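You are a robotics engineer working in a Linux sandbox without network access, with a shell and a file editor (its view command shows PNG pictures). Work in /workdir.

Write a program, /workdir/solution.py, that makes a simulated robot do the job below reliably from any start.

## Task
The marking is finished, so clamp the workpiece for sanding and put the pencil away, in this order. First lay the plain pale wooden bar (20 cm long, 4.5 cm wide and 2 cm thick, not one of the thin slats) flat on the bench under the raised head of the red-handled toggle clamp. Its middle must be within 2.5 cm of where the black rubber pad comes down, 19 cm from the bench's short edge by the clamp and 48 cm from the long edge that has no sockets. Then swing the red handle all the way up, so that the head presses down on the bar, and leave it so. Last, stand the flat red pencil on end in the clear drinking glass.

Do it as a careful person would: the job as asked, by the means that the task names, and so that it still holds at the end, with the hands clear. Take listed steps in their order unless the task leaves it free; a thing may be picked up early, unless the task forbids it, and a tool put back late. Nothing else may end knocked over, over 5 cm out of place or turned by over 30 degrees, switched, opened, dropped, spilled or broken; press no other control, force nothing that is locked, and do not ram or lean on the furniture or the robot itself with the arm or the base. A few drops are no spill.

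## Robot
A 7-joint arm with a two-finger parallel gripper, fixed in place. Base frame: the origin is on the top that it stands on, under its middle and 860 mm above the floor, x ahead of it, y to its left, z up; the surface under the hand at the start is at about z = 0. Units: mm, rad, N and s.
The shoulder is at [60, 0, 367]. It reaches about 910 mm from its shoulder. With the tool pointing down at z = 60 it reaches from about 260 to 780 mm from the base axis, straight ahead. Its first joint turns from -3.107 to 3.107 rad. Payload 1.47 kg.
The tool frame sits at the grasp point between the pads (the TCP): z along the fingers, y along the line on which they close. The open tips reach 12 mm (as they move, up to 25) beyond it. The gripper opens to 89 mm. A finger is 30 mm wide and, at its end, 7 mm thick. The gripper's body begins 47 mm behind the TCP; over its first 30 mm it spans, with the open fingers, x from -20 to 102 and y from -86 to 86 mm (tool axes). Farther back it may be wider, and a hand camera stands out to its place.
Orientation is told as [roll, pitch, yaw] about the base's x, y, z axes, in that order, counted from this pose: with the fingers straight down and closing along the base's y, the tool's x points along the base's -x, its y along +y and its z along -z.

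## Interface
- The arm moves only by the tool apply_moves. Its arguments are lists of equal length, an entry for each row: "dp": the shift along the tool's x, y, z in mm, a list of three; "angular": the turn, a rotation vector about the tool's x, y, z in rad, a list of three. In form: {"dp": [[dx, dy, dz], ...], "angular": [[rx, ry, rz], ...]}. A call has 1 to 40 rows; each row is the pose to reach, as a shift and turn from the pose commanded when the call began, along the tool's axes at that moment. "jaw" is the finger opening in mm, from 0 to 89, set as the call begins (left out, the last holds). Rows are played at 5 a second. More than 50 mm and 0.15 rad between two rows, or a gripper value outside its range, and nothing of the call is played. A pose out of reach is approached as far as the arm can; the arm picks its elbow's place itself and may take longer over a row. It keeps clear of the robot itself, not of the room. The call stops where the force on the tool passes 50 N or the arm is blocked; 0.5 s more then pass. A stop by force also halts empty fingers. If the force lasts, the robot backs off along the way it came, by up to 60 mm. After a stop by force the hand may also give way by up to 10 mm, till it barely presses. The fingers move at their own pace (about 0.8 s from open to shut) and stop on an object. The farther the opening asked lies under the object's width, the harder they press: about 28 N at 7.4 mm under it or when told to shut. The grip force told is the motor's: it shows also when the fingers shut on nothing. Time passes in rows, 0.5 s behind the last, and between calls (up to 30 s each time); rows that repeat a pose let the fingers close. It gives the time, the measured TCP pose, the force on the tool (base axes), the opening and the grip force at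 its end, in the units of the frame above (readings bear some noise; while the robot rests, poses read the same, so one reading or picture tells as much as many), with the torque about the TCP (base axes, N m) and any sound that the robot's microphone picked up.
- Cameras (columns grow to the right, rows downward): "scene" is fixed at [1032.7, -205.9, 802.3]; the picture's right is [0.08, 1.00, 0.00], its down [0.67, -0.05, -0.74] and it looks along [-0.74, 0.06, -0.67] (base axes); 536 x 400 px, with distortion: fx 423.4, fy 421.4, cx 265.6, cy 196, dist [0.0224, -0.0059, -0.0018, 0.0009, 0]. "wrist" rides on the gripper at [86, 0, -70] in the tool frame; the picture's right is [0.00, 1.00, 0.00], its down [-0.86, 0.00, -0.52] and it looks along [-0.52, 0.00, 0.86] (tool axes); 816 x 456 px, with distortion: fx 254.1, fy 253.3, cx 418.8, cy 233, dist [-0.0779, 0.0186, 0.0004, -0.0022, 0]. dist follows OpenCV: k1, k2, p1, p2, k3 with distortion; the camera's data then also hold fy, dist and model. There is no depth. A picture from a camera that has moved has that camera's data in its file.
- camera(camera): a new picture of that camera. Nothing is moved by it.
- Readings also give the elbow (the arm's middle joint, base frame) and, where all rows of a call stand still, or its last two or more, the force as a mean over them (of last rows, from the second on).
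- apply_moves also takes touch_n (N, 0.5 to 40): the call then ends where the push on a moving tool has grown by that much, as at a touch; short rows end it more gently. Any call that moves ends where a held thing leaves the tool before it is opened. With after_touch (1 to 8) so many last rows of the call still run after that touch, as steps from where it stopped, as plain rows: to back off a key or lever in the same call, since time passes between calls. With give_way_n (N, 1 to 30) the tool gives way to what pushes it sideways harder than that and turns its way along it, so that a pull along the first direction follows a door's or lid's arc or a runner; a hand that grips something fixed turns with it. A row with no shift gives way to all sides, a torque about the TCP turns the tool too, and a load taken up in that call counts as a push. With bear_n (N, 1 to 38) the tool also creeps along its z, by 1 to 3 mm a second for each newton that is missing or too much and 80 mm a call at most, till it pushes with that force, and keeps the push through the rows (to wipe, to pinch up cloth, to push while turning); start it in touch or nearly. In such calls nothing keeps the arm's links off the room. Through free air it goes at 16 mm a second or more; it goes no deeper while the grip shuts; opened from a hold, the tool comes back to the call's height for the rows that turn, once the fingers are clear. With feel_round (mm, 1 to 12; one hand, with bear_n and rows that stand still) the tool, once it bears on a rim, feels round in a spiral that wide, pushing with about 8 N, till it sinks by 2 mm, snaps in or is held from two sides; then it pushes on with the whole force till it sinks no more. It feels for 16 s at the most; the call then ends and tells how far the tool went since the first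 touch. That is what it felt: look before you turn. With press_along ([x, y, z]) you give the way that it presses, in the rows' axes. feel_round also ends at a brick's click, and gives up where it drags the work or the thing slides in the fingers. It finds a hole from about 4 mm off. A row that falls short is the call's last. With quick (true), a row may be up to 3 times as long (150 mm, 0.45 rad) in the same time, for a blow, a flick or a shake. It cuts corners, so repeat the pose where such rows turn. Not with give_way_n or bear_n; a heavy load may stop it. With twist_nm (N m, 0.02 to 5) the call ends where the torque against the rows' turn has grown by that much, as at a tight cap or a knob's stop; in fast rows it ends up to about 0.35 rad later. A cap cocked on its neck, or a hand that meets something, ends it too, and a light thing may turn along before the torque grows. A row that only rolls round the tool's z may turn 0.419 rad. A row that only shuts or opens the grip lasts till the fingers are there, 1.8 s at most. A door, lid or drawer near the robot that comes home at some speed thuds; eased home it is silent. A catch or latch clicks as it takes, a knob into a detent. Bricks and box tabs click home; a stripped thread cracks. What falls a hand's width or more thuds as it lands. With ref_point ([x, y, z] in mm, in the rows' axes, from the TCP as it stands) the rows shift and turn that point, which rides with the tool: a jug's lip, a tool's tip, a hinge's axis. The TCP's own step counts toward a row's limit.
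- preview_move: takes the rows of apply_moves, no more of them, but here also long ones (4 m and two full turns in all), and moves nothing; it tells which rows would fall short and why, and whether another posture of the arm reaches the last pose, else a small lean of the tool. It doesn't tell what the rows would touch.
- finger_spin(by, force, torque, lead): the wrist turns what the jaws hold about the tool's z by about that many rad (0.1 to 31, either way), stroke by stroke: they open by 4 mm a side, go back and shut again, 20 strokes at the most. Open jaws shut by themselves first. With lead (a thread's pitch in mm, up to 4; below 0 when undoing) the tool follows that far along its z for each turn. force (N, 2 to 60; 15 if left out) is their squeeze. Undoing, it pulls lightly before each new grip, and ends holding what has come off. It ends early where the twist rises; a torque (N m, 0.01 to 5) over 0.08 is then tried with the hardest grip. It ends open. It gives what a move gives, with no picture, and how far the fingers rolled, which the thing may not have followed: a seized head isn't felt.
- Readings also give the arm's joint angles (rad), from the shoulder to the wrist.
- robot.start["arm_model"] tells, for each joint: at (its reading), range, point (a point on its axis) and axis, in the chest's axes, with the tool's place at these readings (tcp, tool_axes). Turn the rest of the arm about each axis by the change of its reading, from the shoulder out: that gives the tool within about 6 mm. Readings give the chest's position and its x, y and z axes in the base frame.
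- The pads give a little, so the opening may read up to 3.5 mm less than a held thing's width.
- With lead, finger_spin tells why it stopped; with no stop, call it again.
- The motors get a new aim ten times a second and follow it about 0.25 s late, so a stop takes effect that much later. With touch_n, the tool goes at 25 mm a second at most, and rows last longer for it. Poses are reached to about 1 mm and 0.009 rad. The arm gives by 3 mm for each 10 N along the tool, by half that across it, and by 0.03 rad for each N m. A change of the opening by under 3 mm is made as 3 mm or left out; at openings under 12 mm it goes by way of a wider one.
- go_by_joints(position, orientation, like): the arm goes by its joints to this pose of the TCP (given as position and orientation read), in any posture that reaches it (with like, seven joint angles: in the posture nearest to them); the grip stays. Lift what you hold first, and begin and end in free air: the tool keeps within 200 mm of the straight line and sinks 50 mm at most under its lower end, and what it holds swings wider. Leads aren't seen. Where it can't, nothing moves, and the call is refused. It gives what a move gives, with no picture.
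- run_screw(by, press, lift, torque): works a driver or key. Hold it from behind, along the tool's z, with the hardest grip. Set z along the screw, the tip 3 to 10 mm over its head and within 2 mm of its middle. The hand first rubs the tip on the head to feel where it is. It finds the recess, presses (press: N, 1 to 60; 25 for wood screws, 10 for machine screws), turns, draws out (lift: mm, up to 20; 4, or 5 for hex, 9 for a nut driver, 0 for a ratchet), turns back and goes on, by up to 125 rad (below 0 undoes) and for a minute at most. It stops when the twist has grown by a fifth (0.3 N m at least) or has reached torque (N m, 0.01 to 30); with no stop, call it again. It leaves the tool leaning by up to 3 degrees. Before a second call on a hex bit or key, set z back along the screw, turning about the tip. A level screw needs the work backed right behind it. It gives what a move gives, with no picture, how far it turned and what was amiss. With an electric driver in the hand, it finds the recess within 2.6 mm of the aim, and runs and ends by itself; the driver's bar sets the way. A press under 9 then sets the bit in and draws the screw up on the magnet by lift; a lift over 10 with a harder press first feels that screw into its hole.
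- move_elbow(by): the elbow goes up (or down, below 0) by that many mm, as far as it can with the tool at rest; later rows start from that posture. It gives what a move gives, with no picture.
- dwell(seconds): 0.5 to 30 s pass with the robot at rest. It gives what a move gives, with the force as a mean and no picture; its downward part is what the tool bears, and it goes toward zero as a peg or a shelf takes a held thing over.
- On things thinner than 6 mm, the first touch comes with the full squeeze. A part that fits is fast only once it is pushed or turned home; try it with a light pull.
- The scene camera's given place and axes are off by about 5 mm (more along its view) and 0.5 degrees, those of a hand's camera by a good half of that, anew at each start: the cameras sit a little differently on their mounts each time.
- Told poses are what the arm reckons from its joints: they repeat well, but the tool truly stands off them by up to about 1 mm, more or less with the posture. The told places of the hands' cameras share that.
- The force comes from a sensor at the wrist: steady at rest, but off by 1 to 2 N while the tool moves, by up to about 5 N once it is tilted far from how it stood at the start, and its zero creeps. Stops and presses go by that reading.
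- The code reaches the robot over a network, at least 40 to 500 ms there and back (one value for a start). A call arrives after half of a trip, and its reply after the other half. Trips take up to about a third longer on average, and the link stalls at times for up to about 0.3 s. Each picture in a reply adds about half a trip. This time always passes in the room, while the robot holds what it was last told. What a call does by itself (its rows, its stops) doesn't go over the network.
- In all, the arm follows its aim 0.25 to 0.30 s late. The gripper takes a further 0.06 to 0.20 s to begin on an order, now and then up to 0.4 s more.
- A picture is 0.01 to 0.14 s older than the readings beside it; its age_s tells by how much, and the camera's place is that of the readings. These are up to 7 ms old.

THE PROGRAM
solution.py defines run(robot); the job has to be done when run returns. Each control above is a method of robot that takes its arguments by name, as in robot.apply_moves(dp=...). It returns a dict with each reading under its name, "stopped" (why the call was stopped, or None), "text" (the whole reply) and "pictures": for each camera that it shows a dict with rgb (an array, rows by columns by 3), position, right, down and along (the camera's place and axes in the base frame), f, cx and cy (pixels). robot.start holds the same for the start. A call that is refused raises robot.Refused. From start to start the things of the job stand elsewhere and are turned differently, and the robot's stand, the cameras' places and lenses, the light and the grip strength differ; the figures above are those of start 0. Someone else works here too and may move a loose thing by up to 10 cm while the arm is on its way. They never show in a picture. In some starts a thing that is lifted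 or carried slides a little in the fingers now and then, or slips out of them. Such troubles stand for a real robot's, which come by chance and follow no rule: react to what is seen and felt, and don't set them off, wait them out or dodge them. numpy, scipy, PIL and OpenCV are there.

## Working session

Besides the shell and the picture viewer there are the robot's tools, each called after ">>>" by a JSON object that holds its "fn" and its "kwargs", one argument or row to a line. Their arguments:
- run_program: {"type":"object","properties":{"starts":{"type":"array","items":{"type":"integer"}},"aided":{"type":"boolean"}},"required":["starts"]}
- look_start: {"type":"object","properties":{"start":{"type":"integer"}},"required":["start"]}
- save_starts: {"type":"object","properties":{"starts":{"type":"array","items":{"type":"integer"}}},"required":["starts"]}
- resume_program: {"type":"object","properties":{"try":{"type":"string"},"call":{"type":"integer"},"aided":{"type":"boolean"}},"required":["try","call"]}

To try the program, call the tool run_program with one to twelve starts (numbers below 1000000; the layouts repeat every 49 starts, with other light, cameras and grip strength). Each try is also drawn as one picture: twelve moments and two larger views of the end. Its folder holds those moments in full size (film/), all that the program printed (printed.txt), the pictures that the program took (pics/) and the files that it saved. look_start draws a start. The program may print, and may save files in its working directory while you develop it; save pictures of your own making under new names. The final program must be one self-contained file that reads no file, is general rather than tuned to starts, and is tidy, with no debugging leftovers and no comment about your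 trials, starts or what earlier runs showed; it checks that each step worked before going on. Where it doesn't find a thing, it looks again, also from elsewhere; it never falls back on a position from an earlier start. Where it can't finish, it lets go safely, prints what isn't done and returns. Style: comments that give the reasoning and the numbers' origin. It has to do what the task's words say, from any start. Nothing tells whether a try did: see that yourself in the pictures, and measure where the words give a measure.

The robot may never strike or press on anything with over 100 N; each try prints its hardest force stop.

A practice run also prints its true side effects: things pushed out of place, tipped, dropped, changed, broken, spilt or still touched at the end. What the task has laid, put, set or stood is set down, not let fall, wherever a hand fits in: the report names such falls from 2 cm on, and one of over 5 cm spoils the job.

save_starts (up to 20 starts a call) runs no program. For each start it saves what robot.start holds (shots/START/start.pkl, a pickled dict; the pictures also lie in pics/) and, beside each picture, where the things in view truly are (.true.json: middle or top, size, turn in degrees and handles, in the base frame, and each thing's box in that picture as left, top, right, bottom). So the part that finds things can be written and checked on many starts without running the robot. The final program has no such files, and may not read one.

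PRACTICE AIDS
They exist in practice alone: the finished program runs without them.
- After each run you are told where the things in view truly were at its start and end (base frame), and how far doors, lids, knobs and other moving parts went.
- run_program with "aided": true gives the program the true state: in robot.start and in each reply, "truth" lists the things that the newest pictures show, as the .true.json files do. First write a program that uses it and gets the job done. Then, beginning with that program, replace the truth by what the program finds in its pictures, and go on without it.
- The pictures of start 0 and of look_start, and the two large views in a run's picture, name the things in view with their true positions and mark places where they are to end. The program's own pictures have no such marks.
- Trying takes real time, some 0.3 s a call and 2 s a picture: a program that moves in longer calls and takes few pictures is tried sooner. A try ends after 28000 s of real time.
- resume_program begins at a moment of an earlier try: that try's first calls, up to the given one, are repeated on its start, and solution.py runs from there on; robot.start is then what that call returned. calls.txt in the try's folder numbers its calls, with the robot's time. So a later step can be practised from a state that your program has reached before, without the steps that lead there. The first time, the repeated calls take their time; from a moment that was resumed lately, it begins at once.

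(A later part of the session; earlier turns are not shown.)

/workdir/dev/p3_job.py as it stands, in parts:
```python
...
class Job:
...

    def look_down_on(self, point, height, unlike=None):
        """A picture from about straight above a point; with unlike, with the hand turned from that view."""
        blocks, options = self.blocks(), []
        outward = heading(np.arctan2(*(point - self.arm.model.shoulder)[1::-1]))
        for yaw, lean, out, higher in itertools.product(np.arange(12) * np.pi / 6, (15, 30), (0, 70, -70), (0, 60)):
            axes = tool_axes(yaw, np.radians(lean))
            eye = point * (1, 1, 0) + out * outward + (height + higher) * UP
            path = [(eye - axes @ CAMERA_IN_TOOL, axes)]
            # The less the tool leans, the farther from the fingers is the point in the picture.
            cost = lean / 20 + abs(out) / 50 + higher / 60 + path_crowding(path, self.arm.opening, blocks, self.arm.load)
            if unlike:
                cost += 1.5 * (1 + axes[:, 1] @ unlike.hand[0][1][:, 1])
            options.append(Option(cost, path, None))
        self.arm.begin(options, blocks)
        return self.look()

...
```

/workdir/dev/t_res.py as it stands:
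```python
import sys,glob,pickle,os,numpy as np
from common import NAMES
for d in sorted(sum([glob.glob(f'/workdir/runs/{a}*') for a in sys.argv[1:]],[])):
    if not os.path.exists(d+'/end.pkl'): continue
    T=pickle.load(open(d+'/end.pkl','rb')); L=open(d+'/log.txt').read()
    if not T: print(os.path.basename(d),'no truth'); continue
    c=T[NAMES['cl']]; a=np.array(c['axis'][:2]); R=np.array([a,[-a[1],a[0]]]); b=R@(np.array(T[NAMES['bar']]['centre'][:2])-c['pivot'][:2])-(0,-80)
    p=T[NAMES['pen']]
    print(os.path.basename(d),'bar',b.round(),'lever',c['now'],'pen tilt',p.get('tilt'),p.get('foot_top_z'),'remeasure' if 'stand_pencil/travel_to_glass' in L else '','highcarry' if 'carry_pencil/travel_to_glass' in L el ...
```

```bash
cd /workdir/dev; python3 t_res.py 014 015; cut -c1-175 ../runs/015_start23/log.txt | sed 's/look_down_on/ldo/;s/begin\/travel//;s/ q=.*\]//' | grep -v "go_by" | sed -n 8,100p
```

```text
014_start10 bar [ 1. -0.] lever 54.1 pen tilt 79 [12.0, 156.0]   surveys 5 preview 0
014_start11 bar [ 3. -1.] lever 54.1 pen tilt 79 [12.0, 156.0]   surveys 5 preview 0
014_start12 bar [1. 1.] lever 54.1 pen tilt 80 [12.0, 156.0]   surveys 5 preview 0
014_start13 bar [1. 2.] lever 54.1 pen tilt 80 [12.0, 156.0]   surveys 5 preview 0
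014_start16 bar [0. 2.] lever 54.0 pen tilt 180 [-860.0, -853.0]   surveys 62 preview 0
014_start2 bar [-1.  6.] lever 54.1 pen tilt 80 [12.0, 156.0]   surveys 5 preview 12
015_start16 bar [0. 1.] lever 54.0 pen tilt 82 [12.0, 157.0]   surveys 5 preview 0
015_start17 bar [ 2. -4.] lever 54.1 pen tilt 80 [12.0, 156.0]   surveys 5 preview 0
015_start20 bar [-1. -0.] lever 54.1 pen tilt 79 [12.0, 156.0]   surveys 5 preview 0
015_start21 bar [-4.  2.] lever 54.0 pen tilt 83 [12.0, 157.0]   surveys 5 preview 0
015_start23 bar [8. 1.] lever 54.1 pen tilt 52 [12.0, 130.0]   surveys 11 preview 0
015_start26 bar [1. 1.] lever 54.1 pen tilt 80 [12.0, 156.0]   surveys 5 preview 0
  #18 find_things/measure_clamp/ldo/look PIC v006 wrist
  #22 lay_bar/locate/see_close/ldo/look PIC v007 wrist
  #25 lay_bar/locate/see_close/ldo/look PIC v008 wrist
  #29 lay_bar/pick/set_jaw apply t=59.6 p=[269.6, -153.3, 130.1] F=[-0.1, 0.1, 0.1] w=64.8  
  #30 lay_bar/pick apply t=60.6 p=[269.4, -152.5, 129.1] F=[0.1, 0.0, 0.1] w=64.8  
  #31 lay_bar/pick/look PIC v009 wrist
  #32 lay_bar/pick apply t=63.3 p=[260.8, -161.5, 64.7] F=[0.0, -0.2, 0.1] w=64.8  
  #33 lay_bar/pick/look PIC v010 wrist
lay_bar: the bar isn't where it was
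  #35 recover/back_off apply t=66.8 p=[260.4, -162.0, 175.5] F=[0.3, -0.1, 0.1] w=64.8  
  #37 lay_bar/locate/see_close/ldo/look PIC v011 wrist
  #40 lay_bar/locate/see_close/ldo/look PIC v012 wrist
  #44 lay_bar/pick/set_jaw apply t=86.4 p=[278.7, -172.3, 129.5] F=[0.2, -0.3, 0.3] w=64.8  
  #45 lay_bar/pick apply t=87.5 p=[278.7, -172.3, 129.5] F=[0.0, -0.2, 0.0] w=64.8  
  #46 lay_bar/pick/look PIC v013 wrist
  #47 lay_bar/pick apply t=90.1 p=[274.2, -177.1, 64.6] F=[-0.1, 0.0, 0.0] w=64.8  
  #48 lay_bar/pick/look PIC v014 wrist
  #49 lay_bar/pick apply t=92.0 p=[275.3, -175.1, 48.5] F=[-0.7, 0.2, 0.4] w=64.8  
  #50 lay_bar/pick/feel_down apply t=96.0 p=[275.5, -175.6, 20.2] F=[-0.3, 0.1, 0.3] w=64.8  stopped in row 16: the force on the tool
  #51 lay_bar/pick apply t=97.1 p=[275.7, -175.5, 24.7] F=[-0.2, -0.3, 0.2] w=64.8  
  #52 lay_bar/pick/set_jaw apply t=99.2 p=[275.9, -175.4, 24.8] F=[-0.1, -0.6, 0.3] w=45.2  
  #53 lay_bar/pick/look PIC v015 wrist
  #54 lay_bar apply t=101.7 p=[275.9, -175.4, 54.8] F=[-0.3, 0.1, -1.1] w=45.2  
  #55 lay_bar apply t=117.4 p=[290.3, 135.9, 54.4] F=[-0.5, -0.4, -1.2] w=44.8  
  #56 lay_bar/put_down/feel_down apply t=121.6 p=[290.5, 135.4, 24.5] F=[0.5, -0.6, 0.2] w=44.8  stopped in row 17: the force on the too
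  #57 lay_bar/put_down/set_jaw apply t=123.1 p=[290.3, 135.5, 24.5] F=[-0.4, 0.0, 0.0] w=64.4  
  #59 lay_bar/back_off apply t=125.9 p=[289.7, 135.8, 134.9] F=[-0.4, -0.4, 0.3] w=64.4  
  #62 shut_clamp/inspect_clamp/ldo/look PIC v016 wrist
  #66 lay_bar/locate/see_close/ldo/look PIC v017 wrist
  #70 lay_bar/locate/see_close/ldo/look PIC v018 wrist
  #73 lay_bar/locate/survey/look PIC v019 wrist
  #74 lay_bar/locate/survey/look PIC v020 scene
  #77 lay_bar/locate/survey/look PIC v021 wrist
  #80 lay_bar/locate/survey/look PIC v022 wrist
  #83 lay_bar/locate/survey/look PIC v023 wrist
  #84 lay_bar/locate/survey/look PIC v024 scene
  #88 lay_bar/locate/see_close/ldo/look PIC v025 wrist
  #94 lay_bar/pick/set_jaw apply t=187.9 p=[287.0, 137.6, 134.7] F=[-0.7, 0.1, -0.2] w=64.4  
  #95 lay_bar/pick apply t=188.9 p=[287.0, 137.6, 134.7] F=[-1.0, 0.3, -0.2] w=64.4  
  #96 lay_bar/pick/look PIC v026 wrist
  #97 lay_bar/pick apply t=191.5 p=[290.4, 141.6, 70.0] F=[-0.8, 0.0, -0.3] w=64.4  
  #98 lay_bar/pick/look PIC v027 wrist
  #99 lay_bar/pick apply t=193.4 p=[290.1, 142.5, 52.7] F=[-0.6, 0.4, -0.3] w=64.4  
  #100 lay_bar/pick/feel_down apply t=197.5 p=[290.3, 142.1, 25.2] F=[-0.6, 0.0, 0.2] w=64.4  stopped in row 16: the force on the tool 
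  #101 lay_bar/pick apply t=198.6 p=[289.9, 142.4, 28.9] F=[-0.6, -0.1, -0.4] w=64.4  
  #102 lay_bar/pick/set_jaw apply t=200.6 p=[290.1, 142.2, 29.0] F=[-0.4, 0.0, -0.4] w=45.2  
  #103 lay_bar/pick/look PIC v028 wrist
  #104 lay_bar apply t=202.7 p=[289.9, 142.1, 47.2] F=[-1.0, -0.1, -1.3] w=45.2  
  #105 lay_bar apply t=214.6 p=[301.1, 124.9, 46.1] F=[-0.7, 0.4, -1.4] w=45.2  
  #106 lay_bar/put_down/feel_down apply t=217.7 p=[301.6, 125.3, 28.9] F=[-1.1, 0.2, 0.8] w=45.2  stopped in row 11: the force on the t
  #107 lay_bar/put_down/set_jaw apply t=219.2 p=[301.5, 125.4, 28.9] F=[-0.4, -0.1, -0.2] w=65.2  
  #109 lay_bar/back_off apply t=222.0 p=[300.7, 125.3, 139.5] F=[-0.4, 0.2, 0.0] w=65.2  
  #112 shut_clamp/inspect_clamp/ldo/look PIC v029 wrist
  #113 shut_clamp/set_jaw apply t=227.5 p=[345.5, 224.0, 230.3] F=[-0.5, 0.0, -0.2] w=50.4  
  #117 shut_clamp apply t=235.9 p=[368.7, 310.5, 144.6] F=[-0.4, -0.1, 0.0] w=50.0  
  #118 shut_clamp apply t=238.6 p=[358.2, 301.4, 106.8] F=[-0.3, -0.1, 0.0] w=50.0  
  #119 shut_clamp/set_jaw apply t=240.3 p=[358.1, 301.6, 107.1] F=[-1.5, 0.2, 0.5] w=18.0  
  #120 shut_clamp apply t=244.4 p=[306.8, 250.2, 150.0] F=[13.6, 17.6, -14.7] w=18.0  
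  #121 shut_clamp/set_jaw apply t=246.5 p=[306.9, 250.3, 150.0] F=[-0.2, -0.2, 0.0] w=49.6  
  #122 shut_clamp apply t=248.6 p=[304.1, 247.5, 230.0] F=[-0.3, 0.0, -0.1] w=49.6  
  #125 inspect_clamp/ldo/look PIC v030 wrist
  #129 stand_pencil/measure_glass/locate/see_close/ldo/look PIC v031 wrist
  #133 stand_pencil/measure_glass/ldo/look PIC v032 wrist
  #136 stand_pencil/take_pencil/locate/see_close/ldo/look PIC v033 wrist
  #140 stand_pencil/take_pencil/pick/set_jaw apply t=281.5 p=[325.0, -59.0, 138.3] F=[-1.1, 0.0, -0.1] w=33.6  
  #141 stand_pencil/take_pencil/pick apply t=282.6 p=[324.1, -59.0, 139.5] F=[-1.0, -0.1, -0.2] w=33.6  
  #142 stand_pencil/take_pencil/pick/look PIC v034 wrist
  #143 stand_pencil/take_pencil/pick apply t=285.1 p=[324.7, -59.7, 73.0] F=[-0.6, 0.3, -0.2] w=33.6  
  #144 stand_pencil/take_pencil/pick/look PIC v035 wrist
  #145 stand_pencil/take_pencil/pick apply t=287.0 p=[323.5, -61.0, 56.7] F=[-0.8, 0.0, -0.1] w=33.6  
  #146 stand_pencil/take_pencil/pick/feel_down apply t=291.1 p=[324.1, -60.7, 29.0] F=[-0.9, 0.2, 0.3] w=33.6  stopped in row 16: the fo
  #147 stand_pencil/take_pencil/pick apply t=292.1 p=[323.8, -60.6, 30.1] F=[-0.8, 0.0, 0.2] w=33.6  
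  #148 stand_pencil/take_pencil/pick/set_jaw apply t=293.6 p=[323.8, -60.6, 30.1] F=[-0.9, 0.1, 0.2] w=14.0  
  #149 stand_pencil/take_pencil/pick/look PIC v036 wrist
  #151 stand_pencil/carry_pencil apply t=298.3 p=[323.8, -60.3, 50.5] F=[-0.8, 0.2, -0.1] w=14.0  
  #152 stand_pencil/carry_pencil apply t=307.2 p=[281.8, -362.2, 156.0] F=[-0.8, -0.1, 0.4] w=14.0  
  #153 stand_pencil/carry_pencil apply t=309.3 p=[287.3, -376.2, 239.5] F=[-0.5, -0.2, 0.7] w=14.0  
  #154 stand_pencil/look PIC v037 wrist
  #155 stand_pencil/lower_pencil apply t=312.9 p=[368.4, -376.6, 263.5] F=[-0.6, -0.1, 0.1] w=14.0  
  #156 stand_pencil/lower_pencil/look PIC v038 wrist
  #157 stand_pencil/lower_pencil apply t=314.7 p=[369.4, -376.8, 265.8] F=[-0.5, -0.4, 0.5] w=14.0  
  #158 stand_pencil/lower_pencil/feel_down apply t=323.6 p=[368.9, -377.1, 186.7] F=[-0.6, -0.2, 0.5] w=14.0  
  #159 stand_pencil/lower_pencil/feel_down apply t=325.9 p=[369.3, -376.8, 173.3] F=[-0.6, -0.1, 0.6] w=14.0  
  #160 stand_pencil/lower_pencil apply t=327.9 p=[381.2, -377.1, 173.3] F=[-0.3, -0.2, 0.6] w=14.0  
  #161 stand_pencil/lower_pencil/feel_down apply t=333.6 p=[381.4, -377.2, 132.1] F=[-0.3, -0.2, 0.4] w=14.0  stopped in row 22: the fo
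  #162 stand_pencil/set_jaw apply t=335.0 p=[381.4, -377.2, 132.1] F=[-0.4, -0.1, 0.3] w=34.0  
  #163 stand_pencil apply t=337.7 p=[331.8, -376.5, 181.6] F=[-0.6, -0.2, 0.5] w=34.0  
  #164 stand_pencil/look PIC v039 wrist
  #169 stand_pencil/ldo/look PIC v040 wrist
The job is done.
```

View /workdir/runs/015_start23/film.png

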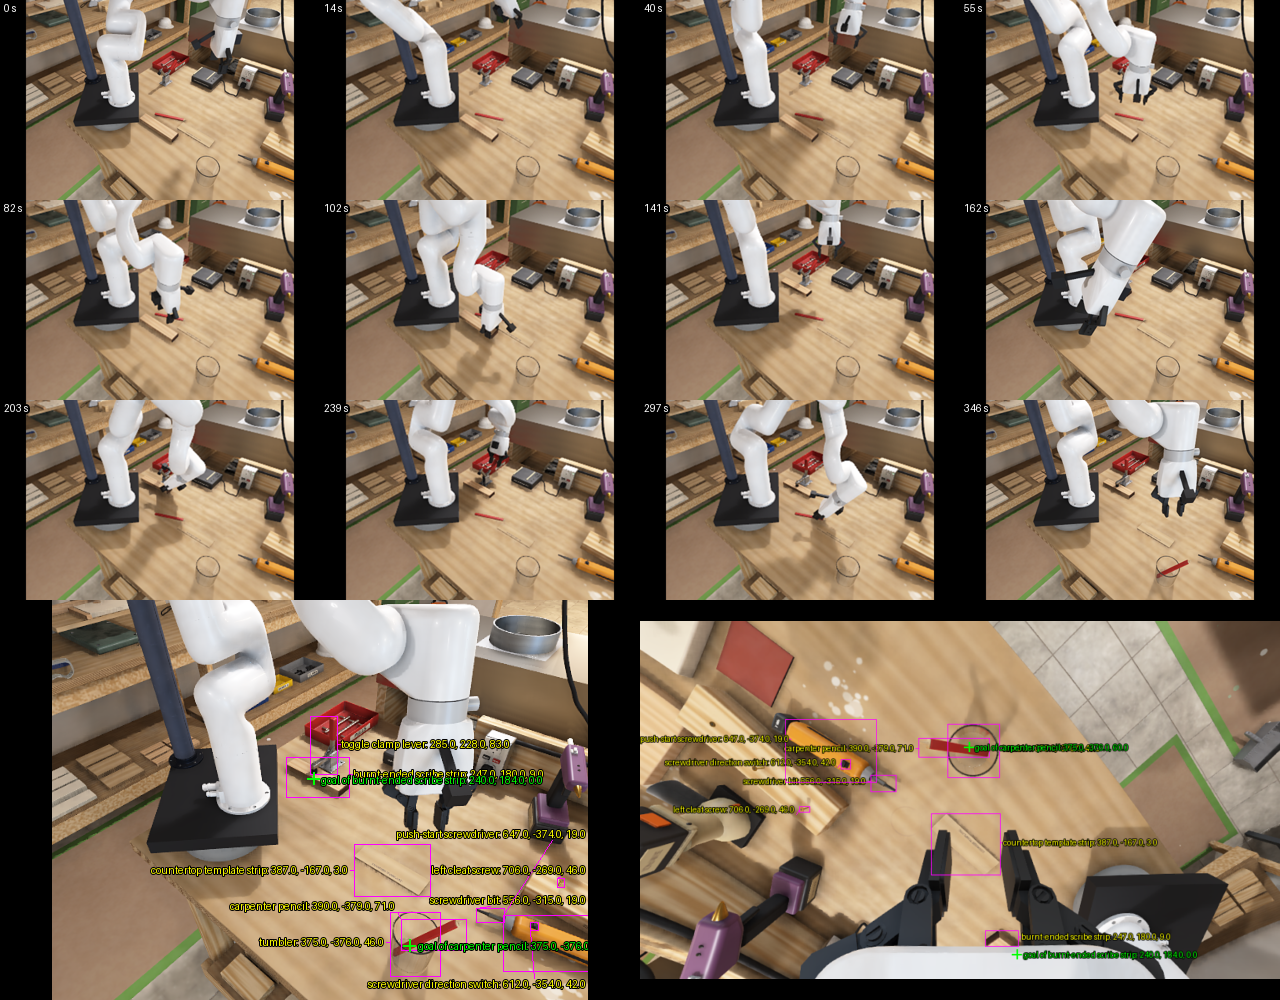

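```bash
cd /workdir; ls; ls dev; wc -l dev/p*.py solution.py; ls runs
```

```text
dev
pics
runs
shots
solution.py
start0
a.png
b.png
build.sh
common.py
ds.py
ed.py
lib.py
p0_head.py
p1_robot.py
p2_see.py
p2_see.v1
p2_truth.py
p3_job.py
p3_job.v1
p3_job.v2
p9_log.py
sc0.png
sc12.png
sc24.png
sheet.py
t1.py
t_dbg.py
t_glob.py
t_hand.py
t_handle.py
t_ik.py
t_low.py
t_plan.py
t_plan2.py
t_prof.py
t_res.py
t_see.py
t_slips.py
tab.py
wr0.png
wr12.png
wr24.png
x_base.py
x_rel.py
   117 dev/p0_head.py
   365 dev/p1_robot.py
   286 dev/p2_see.py
    16 dev/p2_truth.py
   730 dev/p3_job.py
    40 dev/p9_log.py
  1538 solution.py
  3092 total
003_start0
004_start0
005_start0
005_start16
005_start28
006_start0
006_start2
007_start1
007_start14
007_start15
007_start22
007_start25
007_start8
008_start1
008_start18
008_start19
008_start24
008_start28
008_start3
008_start32
008_start4
008_start6
008_start7
009_start19
010_start19
011_start18
012_start18
013_start0
013_start2
013_start5
013_start9
014_start10
014_start11
014_start12
014_start13
014_start16
014_start2
015_start16
015_start17
015_start20
015_start21
015_start23
015_start26
```

```bash
cd /workdir/dev; cat p0_head.py p1_robot.py
```

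```text
"""Clamp the wooden bar under the toggle clamp, then stand the pencil in the glass.

Everything is found in the pictures: first roughly from high up, then again from close by just
before it is touched. Grips and ways are chosen among many candidates by reach and clearance,
heights are felt, and each step is checked before the next begins.

Units are mm, rad and N. Places are in the base frame unless a comment says otherwise. The
clamp's frame has its origin on the bench under the lever's pivot, u along the pivot's axis
(toward the bench's middle) and v from the head toward the handle (toward the sockets).
"""
import functools
import itertools
from collections import Counter, namedtuple

import cv2
import numpy as np
from scipy.optimize import minimize
from scipy.spatial.transform import Rotation

UP = np.array([0.0, 0.0, 1.0])
TOOL_DOWN = np.diag([-1.0, 1.0, -1.0])  # the tool's axes at orientation [0, 0, 0]

# Sizes of the things: the bar's are the task's, the others are measured in the pictures.
BAR_LENGTH, BAR_WIDTH, BAR_HEIGHT = 200.0, 45.0, 19.0
PENCIL_RED, PENCIL_POINT, PENCIL_WIDTH, PENCIL_HEIGHT = 145.0, 15.0, 14.0, 7.0
GLASS_RADIUS, GLASS_MOUTH, GLASS_HEIGHT, GLASS_FLOOR = 39.0, 36.0, 92.0, 12.0  # mouth: inner radius
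PIVOT_HEIGHT = 42.0
HANDLE_DOWN, HANDLE_UP = np.radians(35.0), np.radians(90.0)  # the handle's angle over level
# The head is 80 mm long and level when shut, so in the clamp's frame the pad lands here. That is
# the task's spot, 19 cm from the short edge and 48 cm from the long one.
PAD_SPOT = np.array([0.0, -80.0, 0.0])
SHORT_EDGE, LONG_EDGE = PAD_SPOT[0] - 190.0, PAD_SPOT[1] - 480.0  # their u and v

Place = namedtuple("Place", "x y yaw")


class GiveUp(Exception):
    """The job can't be carried on."""


class Retry(Exception):
    """A step went wrong in a way that a new look and a new attempt may mend."""


class NoWay(Retry):
    """None of the ways that were considered is both in reach and clear."""


# ------------------------------------------------------------------------------------ geometry

def heading(angle):
    """Level unit vector(s) at this angle."""
    angle = np.asarray(angle, float)
    return np.stack([np.cos(angle), np.sin(angle), np.zeros_like(angle)], -1)


def turn(axis, angle):
    """Rotation matrix (or matrices, for an array of angles) about a unit axis."""
    x, y, z = axis
    cross = np.array([[0, -z, y], [z, 0, -x], [-y, x, 0]])
    angle = np.asarray(angle, float)[..., None, None]
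    return np.eye(3) + np.sin(angle) * cross + (1 - np.cos(angle)) * (cross @ cross)


def wrap(angle, period=2 * np.pi):
    return (angle + period / 2) % period - period / 2


def to_base(place, local):
    """Points given in a thing's own frame, in the base frame."""
    return np.asarray(local, float) @ turn(UP, place.yaw).T + (place.x, place.y, 0.0)


def to_local(place, points):
    return (np.asarray(points, float) - (place.x, place.y, 0.0)) @ turn(UP, place.yaw)


def middle(place):
    return np.array([place.x, place.y, 0.0])


def apart(a, b):
    return float(np.hypot(a.x - b.x, a.y - b.y))


def tool_axes(yaw, lean=0.0):
    """Axes of a tool with its camera toward yaw and its tips swung that way by lean."""
    return turn(UP, yaw) @ turn((0, 1, 0), -lean) @ np.diag([1.0, -1.0, -1.0])


def lever_point(angle, along, across=0.0, side=0.0):
    """A point of the lever in the clamp's frame: along the handle, toward the head, along u."""
    c, s = np.cos(angle), np.sin(angle)
    return np.array([side, along * c - across * s, PIVOT_HEIGHT + along * s + across * c])


def between(a, b, count):
    """count poses, evenly spaced, from just after pose a up to pose b."""
    share = np.arange(1, count + 1)[:, None] / count
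    spin = Rotation.from_matrix(a[1].T @ b[1]).as_rotvec()
    return list(zip(a[0] + share * (b[0] - a[0]),
                    a[1] @ Rotation.from_rotvec(share * spin).as_matrix()))


def angle_between(axes_a, axes_b):
    return float(np.arccos(np.clip((np.trace(axes_a.T @ axes_b) - 1) / 2, -1, 1)))


def shifted(pose, shift):
    return pose[0] + shift, pose[1]


def backed(pose, distance):
    """The pose drawn back along the fingers."""
    return shifted(pose, -distance * pose[1][:, 2])


# ------------------------------------------------------------------------ the robot's own shape

FINGER_HALF_WIDTH = 15.0


def tip_reach(opening):
    """How far the tips stand beyond the TCP: they ride on 55 mm links, from 12 mm out to 25."""
    return np.sqrt(55.0 ** 2 - (opening / 2 - 9.0) ** 2) - 30.0


def tip_drop(opening, lean):
    """How far the lowest finger corner of a leaning tool lies under the TCP."""
    return tip_reach(opening) * np.cos(lean) + FINGER_HALF_WIDTH * abs(np.sin(lean))


def finger_balls(opening):
    """Balls (x, y, z, radius; tool frame) that fill the fingers from their tips to the pads' top."""
    tip = tip_reach(opening)
    return np.array([(x, side * (opening / 2 + radius), tip - back, radius)
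                     for side in (-1, 1) for x, back, radius in
                     ((-11, 4, 4), (0, 4, 4), (11, 4, 4), (-9, 20, 6), (9, 20, 6))])


def palm_balls(opening):
    """Balls that fill the knuckles, the tapered body, the camera on its stalk and the wrist."""
    tip = tip_reach(opening)
    balls = [(92, 0, -78, 26), (62, 0, -102, 17), (0, 0, -165, 42), (0, 0, -205, 44),
             (0, 0, -250, 48)]
    for side in (-1, 1):
        balls += [(0, side * (opening / 2 + 12), tip - 42, 15),
                  (0, side * (opening / 2 + 28), tip - 68, 15),
                  (0, side * 22, -68, 22), (0, side * 30, -95, 29), (0, side * 18, -128, 38)]
    return np.array(balls, float)


def rod_balls(start, end, radius, count):
    return np.c_[np.linspace(start, end, count), np.full(count, radius)]


def placed(balls, positions, axes):
    """Tool-frame balls at one or many poses of the tool."""
    centres = positions[..., None, :] + balls[:, :3] @ np.swapaxes(axes, -1, -2)
    radii = np.broadcast_to(balls[:, 3:], centres.shape[:-1] + (1,))
    return np.concatenate([centres, radii], -1)


class Kinematics:
    """The arm's model from robot.start, for many postures at once."""

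    def __init__(self, start):
        model, chest = start["arm_model"], np.array(start["chest position"])
        self.at = np.array(model["at"])
        self.low, self.high = np.array(model["range"]).T
        self.points = np.array(model["point"]) + chest
        self.axes = np.array(model["axis"])
        self.axes /= np.linalg.norm(self.axes, axis=1)[:, None]
        self.tcp = np.array(model["tcp"]) + chest
        self.tool = Rotation.from_matrix(np.array(model["tool_axes"]).T).as_matrix()
        self.shoulder = self.points[0]

    def forward(self, q):
        """The tool's position and axes, and each joint's point and axis."""
        spin = np.broadcast_to(np.eye(3), q.shape[:-1] + (3, 3))
        shift = np.zeros(q.shape[:-1] + (3,))
        points, axes = [], []
        for i in range(7):
            points.append(spin @ self.points[i] + shift)
            axes.append(spin @ self.axes[i])
            spin = spin @ turn(self.axes[i], q[..., i] - self.at[i])
            shift = points[-1] - spin @ self.points[i]
        return spin @ self.tcp + shift, spin @ self.tool, np.stack(points, -2), np.stack(axes, -2)

    def inverse(self, positions, axes, q, steps):
        """Damped least squares from the postures q; gives the postures and which ones arrived."""
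        lever = 250.0  # mm that weigh as much as one radian
        for step in range(steps + 1):
            at, tool, points, spins = self.forward(q)
            twist = Rotation.from_matrix(axes @ np.swapaxes(tool, 1, 2)).as_rotvec()
            error = np.c_[(positions - at) / lever, twist]
            if step == steps:
                return q, np.linalg.norm(error, axis=1) < 0.012
            rates = np.concatenate([np.cross(spins, at[:, None] - points) / lever, spins], -1)
            solve = rates @ np.linalg.inv(np.swapaxes(rates, 1, 2) @ rates + 1e-3 * np.eye(6))
            # The spare joint keeps the others off their ends, and else the elbow up.
            wish = np.maximum(self.low + 0.5 - q, 0) - np.maximum(q - self.high + 0.5, 0)
            wish[:, 2] -= 0.2 * q[:, 2]
            wish *= 0.6 * min(1.0, (steps - 1 - step) / 3)
            rest = error - np.einsum("nji,nj->ni", rates, wish)
            change = wish + np.einsum("nij,nj->ni", solve, rest)
            change /= np.maximum(1, np.abs(change).max(1, keepdims=True) / 0.4)
            q = np.clip(q + change, self.low + 0.05, self.high - 0.05)

    def seeds(self, position, axes):
        """Elbow-up postures that face the wrist's place, with the hand rolled various ways."""
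        wrist = position - 200 * axes[:, 2] - self.shoulder
        facing = np.arctan2(wrist[1], wrist[0])
        return [[facing, 0.4, 0, 1.8, 0, 1.0, roll] for roll in (-2.3, 0.0, 2.3)] + \
               [[facing - 0.7 * way, 0.6, way, 1.8, -0.5 * way, 1.0, -2.3 * way] for way in (-1, 1)]

    def strain(self, q):
        """A cost for joints near their ends, an arm nearly straight and an elbow swung aside."""
        room = np.minimum(q - self.low, self.high - q)
        straight = np.maximum(1.15 - q[..., 3], 0) / 0.4  # the arm is straight at 0.4 rad
        return ((np.maximum(0.4 - room, 0) / 0.25) ** 2).sum(-1) + straight ** 2 + 0.3 * q[..., 2] ** 2

    def link_balls(self, points):
        """Balls that fill the arm from the elbow to the wrist (links are about 11 cm thick)."""
        share = np.linspace(0, 1, 5)[:, None]
        centres = points[..., 3:4, :] * (1 - share) + points[..., 5:6, :] * share
        return np.concatenate([centres, np.full(centres.shape[:-1] + (1,), 58.0)], -1)


# ------------------------------------------------------------------------------ what is in the way

# An upright box with a level outline that is swollen by `swell`, so it can be a cylinder too.
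Block = namedtuple("Block", "place half_x half_y bottom top swell")


def box(frame, low, high):
    x, y, _ = to_base(frame, (np.array(low) + high) / 2)
    return Block(Place(x, y, frame.yaw), (high[0] - low[0]) / 2, (high[1] - low[1]) / 2,
                 low[2], high[2], 0.0)


def cylinder(x, y, radius, top):
    return Block(Place(x, y, 0.0), 0.0, 0.0, 0.0, top, radius)


# The robot's stand, measured in the scene pictures: plate, round foot, column and post.
STAND = [box(Place(0, 0, 0), (-132, -128, 65), (132, 228, 105)), cylinder(0, 0, 140, 70),
         cylinder(60, 0, 50, 330), cylinder(-95, 180, 32, 1100)]

# The bench's fittings as keep-out boxes in the clamp's frame, measured in the pictures.
FITTINGS = [((-25, -35, 0), (25, 35, 6)), ((-12, -23, 0), (12, 23, 68)),  # clamp: foot, cheeks
            ((-178, 68, 0), (-23, 292, 42)),       # red tray
            ((108, 100, 0), (252, 240, 50)),       # charger
            ((250, 130, 0), (420, 250, 30)),       # its cord
            ((340, 185, 0), (420, 250, 130)),      # socket
            ((290, 250, 0), (1700, 340, 175)),     # back board
            ((-200, 335, 0), (580, 800, 370)),     # hood behind the bench
            ((380, 270, 0), (900, 400, 1200)),     # cable that hangs from above
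            ((505, 15, 0), (635, 245, 220)),       # glue gun
            ((690, 50, 0), (870, 250, 190)),       # sander
            ((595, -135, 0), (930, -15, 55)),      # cleat with screws
            ((555, -235, 0), (800, -150, 48)),     # screwdriver
            ((880, -560, 0), (1700, 250, 220))]    # tools on the bench's other half


def lever_blocks(clamp, angle, spots):
    """Cubes round points of the lever, each given as (along, across, half size)."""
    return [box(clamp, lever_point(angle, along, across) - half, lever_point(angle, along, across) + half)
            for along, across, half in spots]


def head_blocks(clamp, angle):
    return lever_blocks(clamp, angle, [(0, 35, 9), (0, 58, 9), (2, 80, 12), (-18, 80, 11)])


def handle_blocks(clamp, angle):
    return lever_blocks(clamp, angle, [(along, 0, 11) for along in (40, 65, 90, 113)])


def clearance(balls, blocks):
    """The least gap between the blocks and the balls (..., n, 4); below 0 they overlap."""
    x, y, z, radius = np.moveaxis(balls.astype(np.float32), -1, 0)
    least = np.full(balls.shape[:-2], 1e3, np.float32)
    for block in blocks:
        c, s = float(np.cos(block.place.yaw)), float(np.sin(block.place.yaw))
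        dx, dy = x - float(block.place.x), y - float(block.place.y)
        out_x = np.abs(dx * c + dy * s) - block.half_x
        out_y = np.abs(dy * c - dx * s) - block.half_y
        level = np.sqrt(np.maximum(out_x, 0) ** 2 + np.maximum(out_y, 0) ** 2) - block.swell
        height = np.maximum(np.maximum(z - block.top, block.bottom - z), 0)
        gap = np.sqrt(np.maximum(level, 0) ** 2 + height ** 2) - radius
        least = np.minimum(least, gap.min(-1))
    return least


def over_bench(balls):
    return (balls[..., 2] - balls[..., 3]).min(-1)


def crowding(gap):
    """A cost for a gap: none from 30 mm on, and forbidding under the 4 mm that the cameras miss by."""
    return np.where(gap < 4, np.inf, 4 * (np.maximum(30 - gap, 0) / 26) ** 3)


def path_crowding(path, opening, blocks, load=None):
    """The crowding of the hand, and of what it holds, along a list of poses."""
    positions, axes = map(np.array, zip(*path))
    palm = placed(palm_balls(opening), positions, axes)
    rest = finger_balls(opening) if load is None else np.r_[finger_balls(opening), load]
    gap = min(clearance(palm, blocks).min(), over_bench(palm).min(),
              clearance(placed(rest, positions, axes), blocks).min())
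    return float(crowding(gap))


# -------------------------------------------------------------------------------------- moving

# A candidate: its cost so far, the poses that the tool is to run through, and what it stands for.
Option = namedtuple("Option", "cost path choice")


class Arm:
    """The robot's controls in base-frame poses, with its last readings."""

    def __init__(self, robot):
        self.robot = robot
        self.model = Kinematics(robot.start)
        self.load = None  # tool-frame balls that fill what the hand holds
        self.variety = 0.0  # how much chance adds to the options' costs
        self.random = np.random.default_rng(0)
        self.note(robot.start)

    def note(self, reply):
        axes = Rotation.from_euler("xyz", reply["orientation"]).as_matrix() @ TOOL_DOWN
        self.pose = (np.array(reply["position"], float), axes)
        self.q = np.array(reply["joint angles"], float)
        self.opening = float(reply["gripper_width"])
        self.force = np.array(reply["contact_force"], float)
        return reply["stopped"]

    def rows(self, poses):
        position, axes = self.pose
        return dict(dp=[(axes.T @ (p - position)).tolist() for p, _ in poses],
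                    angular=[Rotation.from_matrix(axes.T @ a).as_rotvec().tolist() for _, a in poses])

    def reaches(self, path):
        """Whether the robot itself expects to get through these poses from where it stands."""
        some = [path[i] for i in np.unique(np.linspace(0, len(path) - 1, 40).round().astype(int))]
        return "would fall short" not in self.robot.preview_move(**self.rows(some))

    def move(self, *poses, step=25.0, **settings):
        """Straight lines through the poses, at step mm a row. Gives why it stopped, or None."""
        rows, last = [], self.pose
        for pose in poses:
            count = max(np.linalg.norm(pose[0] - last[0]) / step, angle_between(last[1], pose[1]) / 0.1)
            rows += between(last, pose, max(1, int(np.ceil(count))))
            last = pose
        for first in range(0, len(rows), 40):
            batch = rows[first:first + 40]
            stopped = self.note(self.robot.apply_moves(**self.rows(batch), **settings))
            if stopped:
                return stopped
            # A pose out of reach isn't reported as a stop. Under load the arm gives 0.3 mm a newton.
            if np.linalg.norm(self.pose[0] - batch[-1][0]) > 5 + 0.4 * np.linalg.norm(self.force):
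                return "the arm fell short"
        return None

    def must_move(self, *poses, **settings):
        stopped = self.move(*poses, **settings)
        if stopped:
            raise Retry(stopped)

    def set_jaw(self, opening):
        self.move(self.pose, jaw=float(opening))

    def feel_down(self, lowest, push):
        """Sink till something pushes back, at most to this height. Tells whether something did."""
        position, axes = self.pose
        stopped = self.move((np.r_[position[:2], lowest], axes), step=2.0, touch_n=push)
        if stopped and "force" not in stopped:
            raise Retry(stopped)
        return bool(stopped)

    def rank(self, options, blocks, stay=False):
        """The options that the arm can run through, best first, each with the posture to begin in.

        With stay, only the posture that the arm has now is considered."""
        options = sorted((o for o in options if np.isfinite(o.cost)), key=lambda o: o.cost)[:400]
        if not options:
            return []
        seeds = [[self.q] + ([] if stay else self.model.seeds(*o.path[0])) for o in options]
        owner = np.repeat(np.arange(len(options)), len(seeds[0]))
        q = np.concatenate(seeds)
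        cost = np.array([o.cost + self.variety * self.random.random() for o in options])[owner]
        worst = np.zeros(len(q))
        for k in range(max(len(o.path) for o in options)):
            poses = [options[i].path[min(k, len(options[i].path) - 1)] for i in owner]
            before = q
            q, arrived = self.model.inverse(*map(np.array, zip(*poses)), q, 5 if k else 30)
            if k == 0:
                first = q
                cost = cost + 0.05 * np.abs(q - self.q).sum(1)
            else:
                arrived &= np.abs(q - before).max(1) < 0.9
            links = self.model.link_balls(self.model.forward(q)[2])
            gap = np.minimum(clearance(links, blocks), over_bench(links))
            worst = np.maximum(worst, self.model.strain(q) + crowding(gap))
            keep = arrived & np.isfinite(worst)
            owner, q, first, cost, worst = (a[keep] for a in (owner, q, first, cost, worst))
            if not len(q):
                return []
        ranked = {}
        for i in np.argsort(cost + worst):
            ranked.setdefault(owner[i], (options[owner[i]]._replace(cost=cost[i] + worst[i]), first[i]))
        return list(ranked.values())

    def posture_gap(self, q, blocks):
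        positions, axes, points, _ = self.model.forward(q)
        hand = [finger_balls(self.opening), palm_balls(self.opening)]
        hand = placed(np.concatenate(hand + ([] if self.load is None else [self.load])), positions, axes)
        balls = np.concatenate([hand, self.model.link_balls(points)], -2)
        return np.minimum(clearance(balls, blocks), over_bench(balls))

    def joint_route(self, goal, blocks):
        """Postures from here to goal: straight, or by way of the nearest posture that stays clear."""
        wanted = min(35.0, self.posture_gap(np.array([self.q, goal]), blocks).min() - 3)
        spread = np.linspace(0, 1, 500)[:, None] * (0.5, 0.7, 0.3, 0.7, 0.6, 0.8, 0.5)
        share = self.random.uniform(0.2, 0.8, (500, 1))
        vias = self.q + share * (goal - self.q) + spread * self.random.normal(size=(500, 7))
        for via in np.clip(vias, self.model.low + 0.15, self.model.high - 0.15):
            way = np.r_[np.linspace(self.q, via, 25), np.linspace(via, goal, 25)]
            if self.posture_gap(way, blocks).min() >= wanted:
                return [via, goal] if (via != vias[0]).any() else [goal]
        raise NoWay("no clear way for the arm")

    def travel(self, pose, goal, blocks):
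        """Go through free air to a pose, and arrive in the posture goal.

        The hops are short, so that the arm stays near the way that was checked."""
        last = self.q
        hops = []
        for via in self.joint_route(goal, blocks):
            count = int(np.ceil(np.abs((via - last) * (1, 1, 1, 1, 0.7, 0.7, 0.4)).max() / 0.7))
            hops += list(np.linspace(last, via, max(count, 1) + 1)[1:])
            last = via
        for q in hops:
            position, axes = pose if q is hops[-1] else self.model.forward(q)[:2]
            orientation = Rotation.from_matrix(axes @ TOOL_DOWN).as_euler("xyz")
            try:
                reply = self.robot.go_by_joints(position=position.tolist(), like=q.tolist(),
                                                orientation=orientation.tolist())
            except self.robot.Refused as refusal:
                if self.move((position, axes), step=30.0):
                    raise NoWay(f"the arm can't get there ({refusal})")
            else:
                if self.note(reply):
                    raise Retry(reply["stopped"])

    def best_from_here(self, options, blocks):
        """The best option that the robot can run through just as it stands, or None."""
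        ranked = self.rank(options, blocks, stay=True)[:25]
        return next((option for option, _ in ranked if self.reaches(option.path)), None)

    def begin(self, options, blocks):
        """Travel to the first pose of the best option that the robot can run through; give it."""
        trouble, trips, standing_at = "no way that is in reach and clear", 0, None
        for option, posture in self.rank(options, blocks)[:30]:
            if standing_at is None or np.abs(posture - standing_at).max() > 0.05:
                trips += 1
                if trips > 4:
                    break
                standing_at = None
                try:
                    self.travel(option.path[0], posture, blocks)
                except NoWay as failure:
                    trouble = str(failure)
                    continue
                standing_at = posture
            if len(option.path) == 1 or self.reaches(option.path):
                return option
        raise NoWay(trouble)
```

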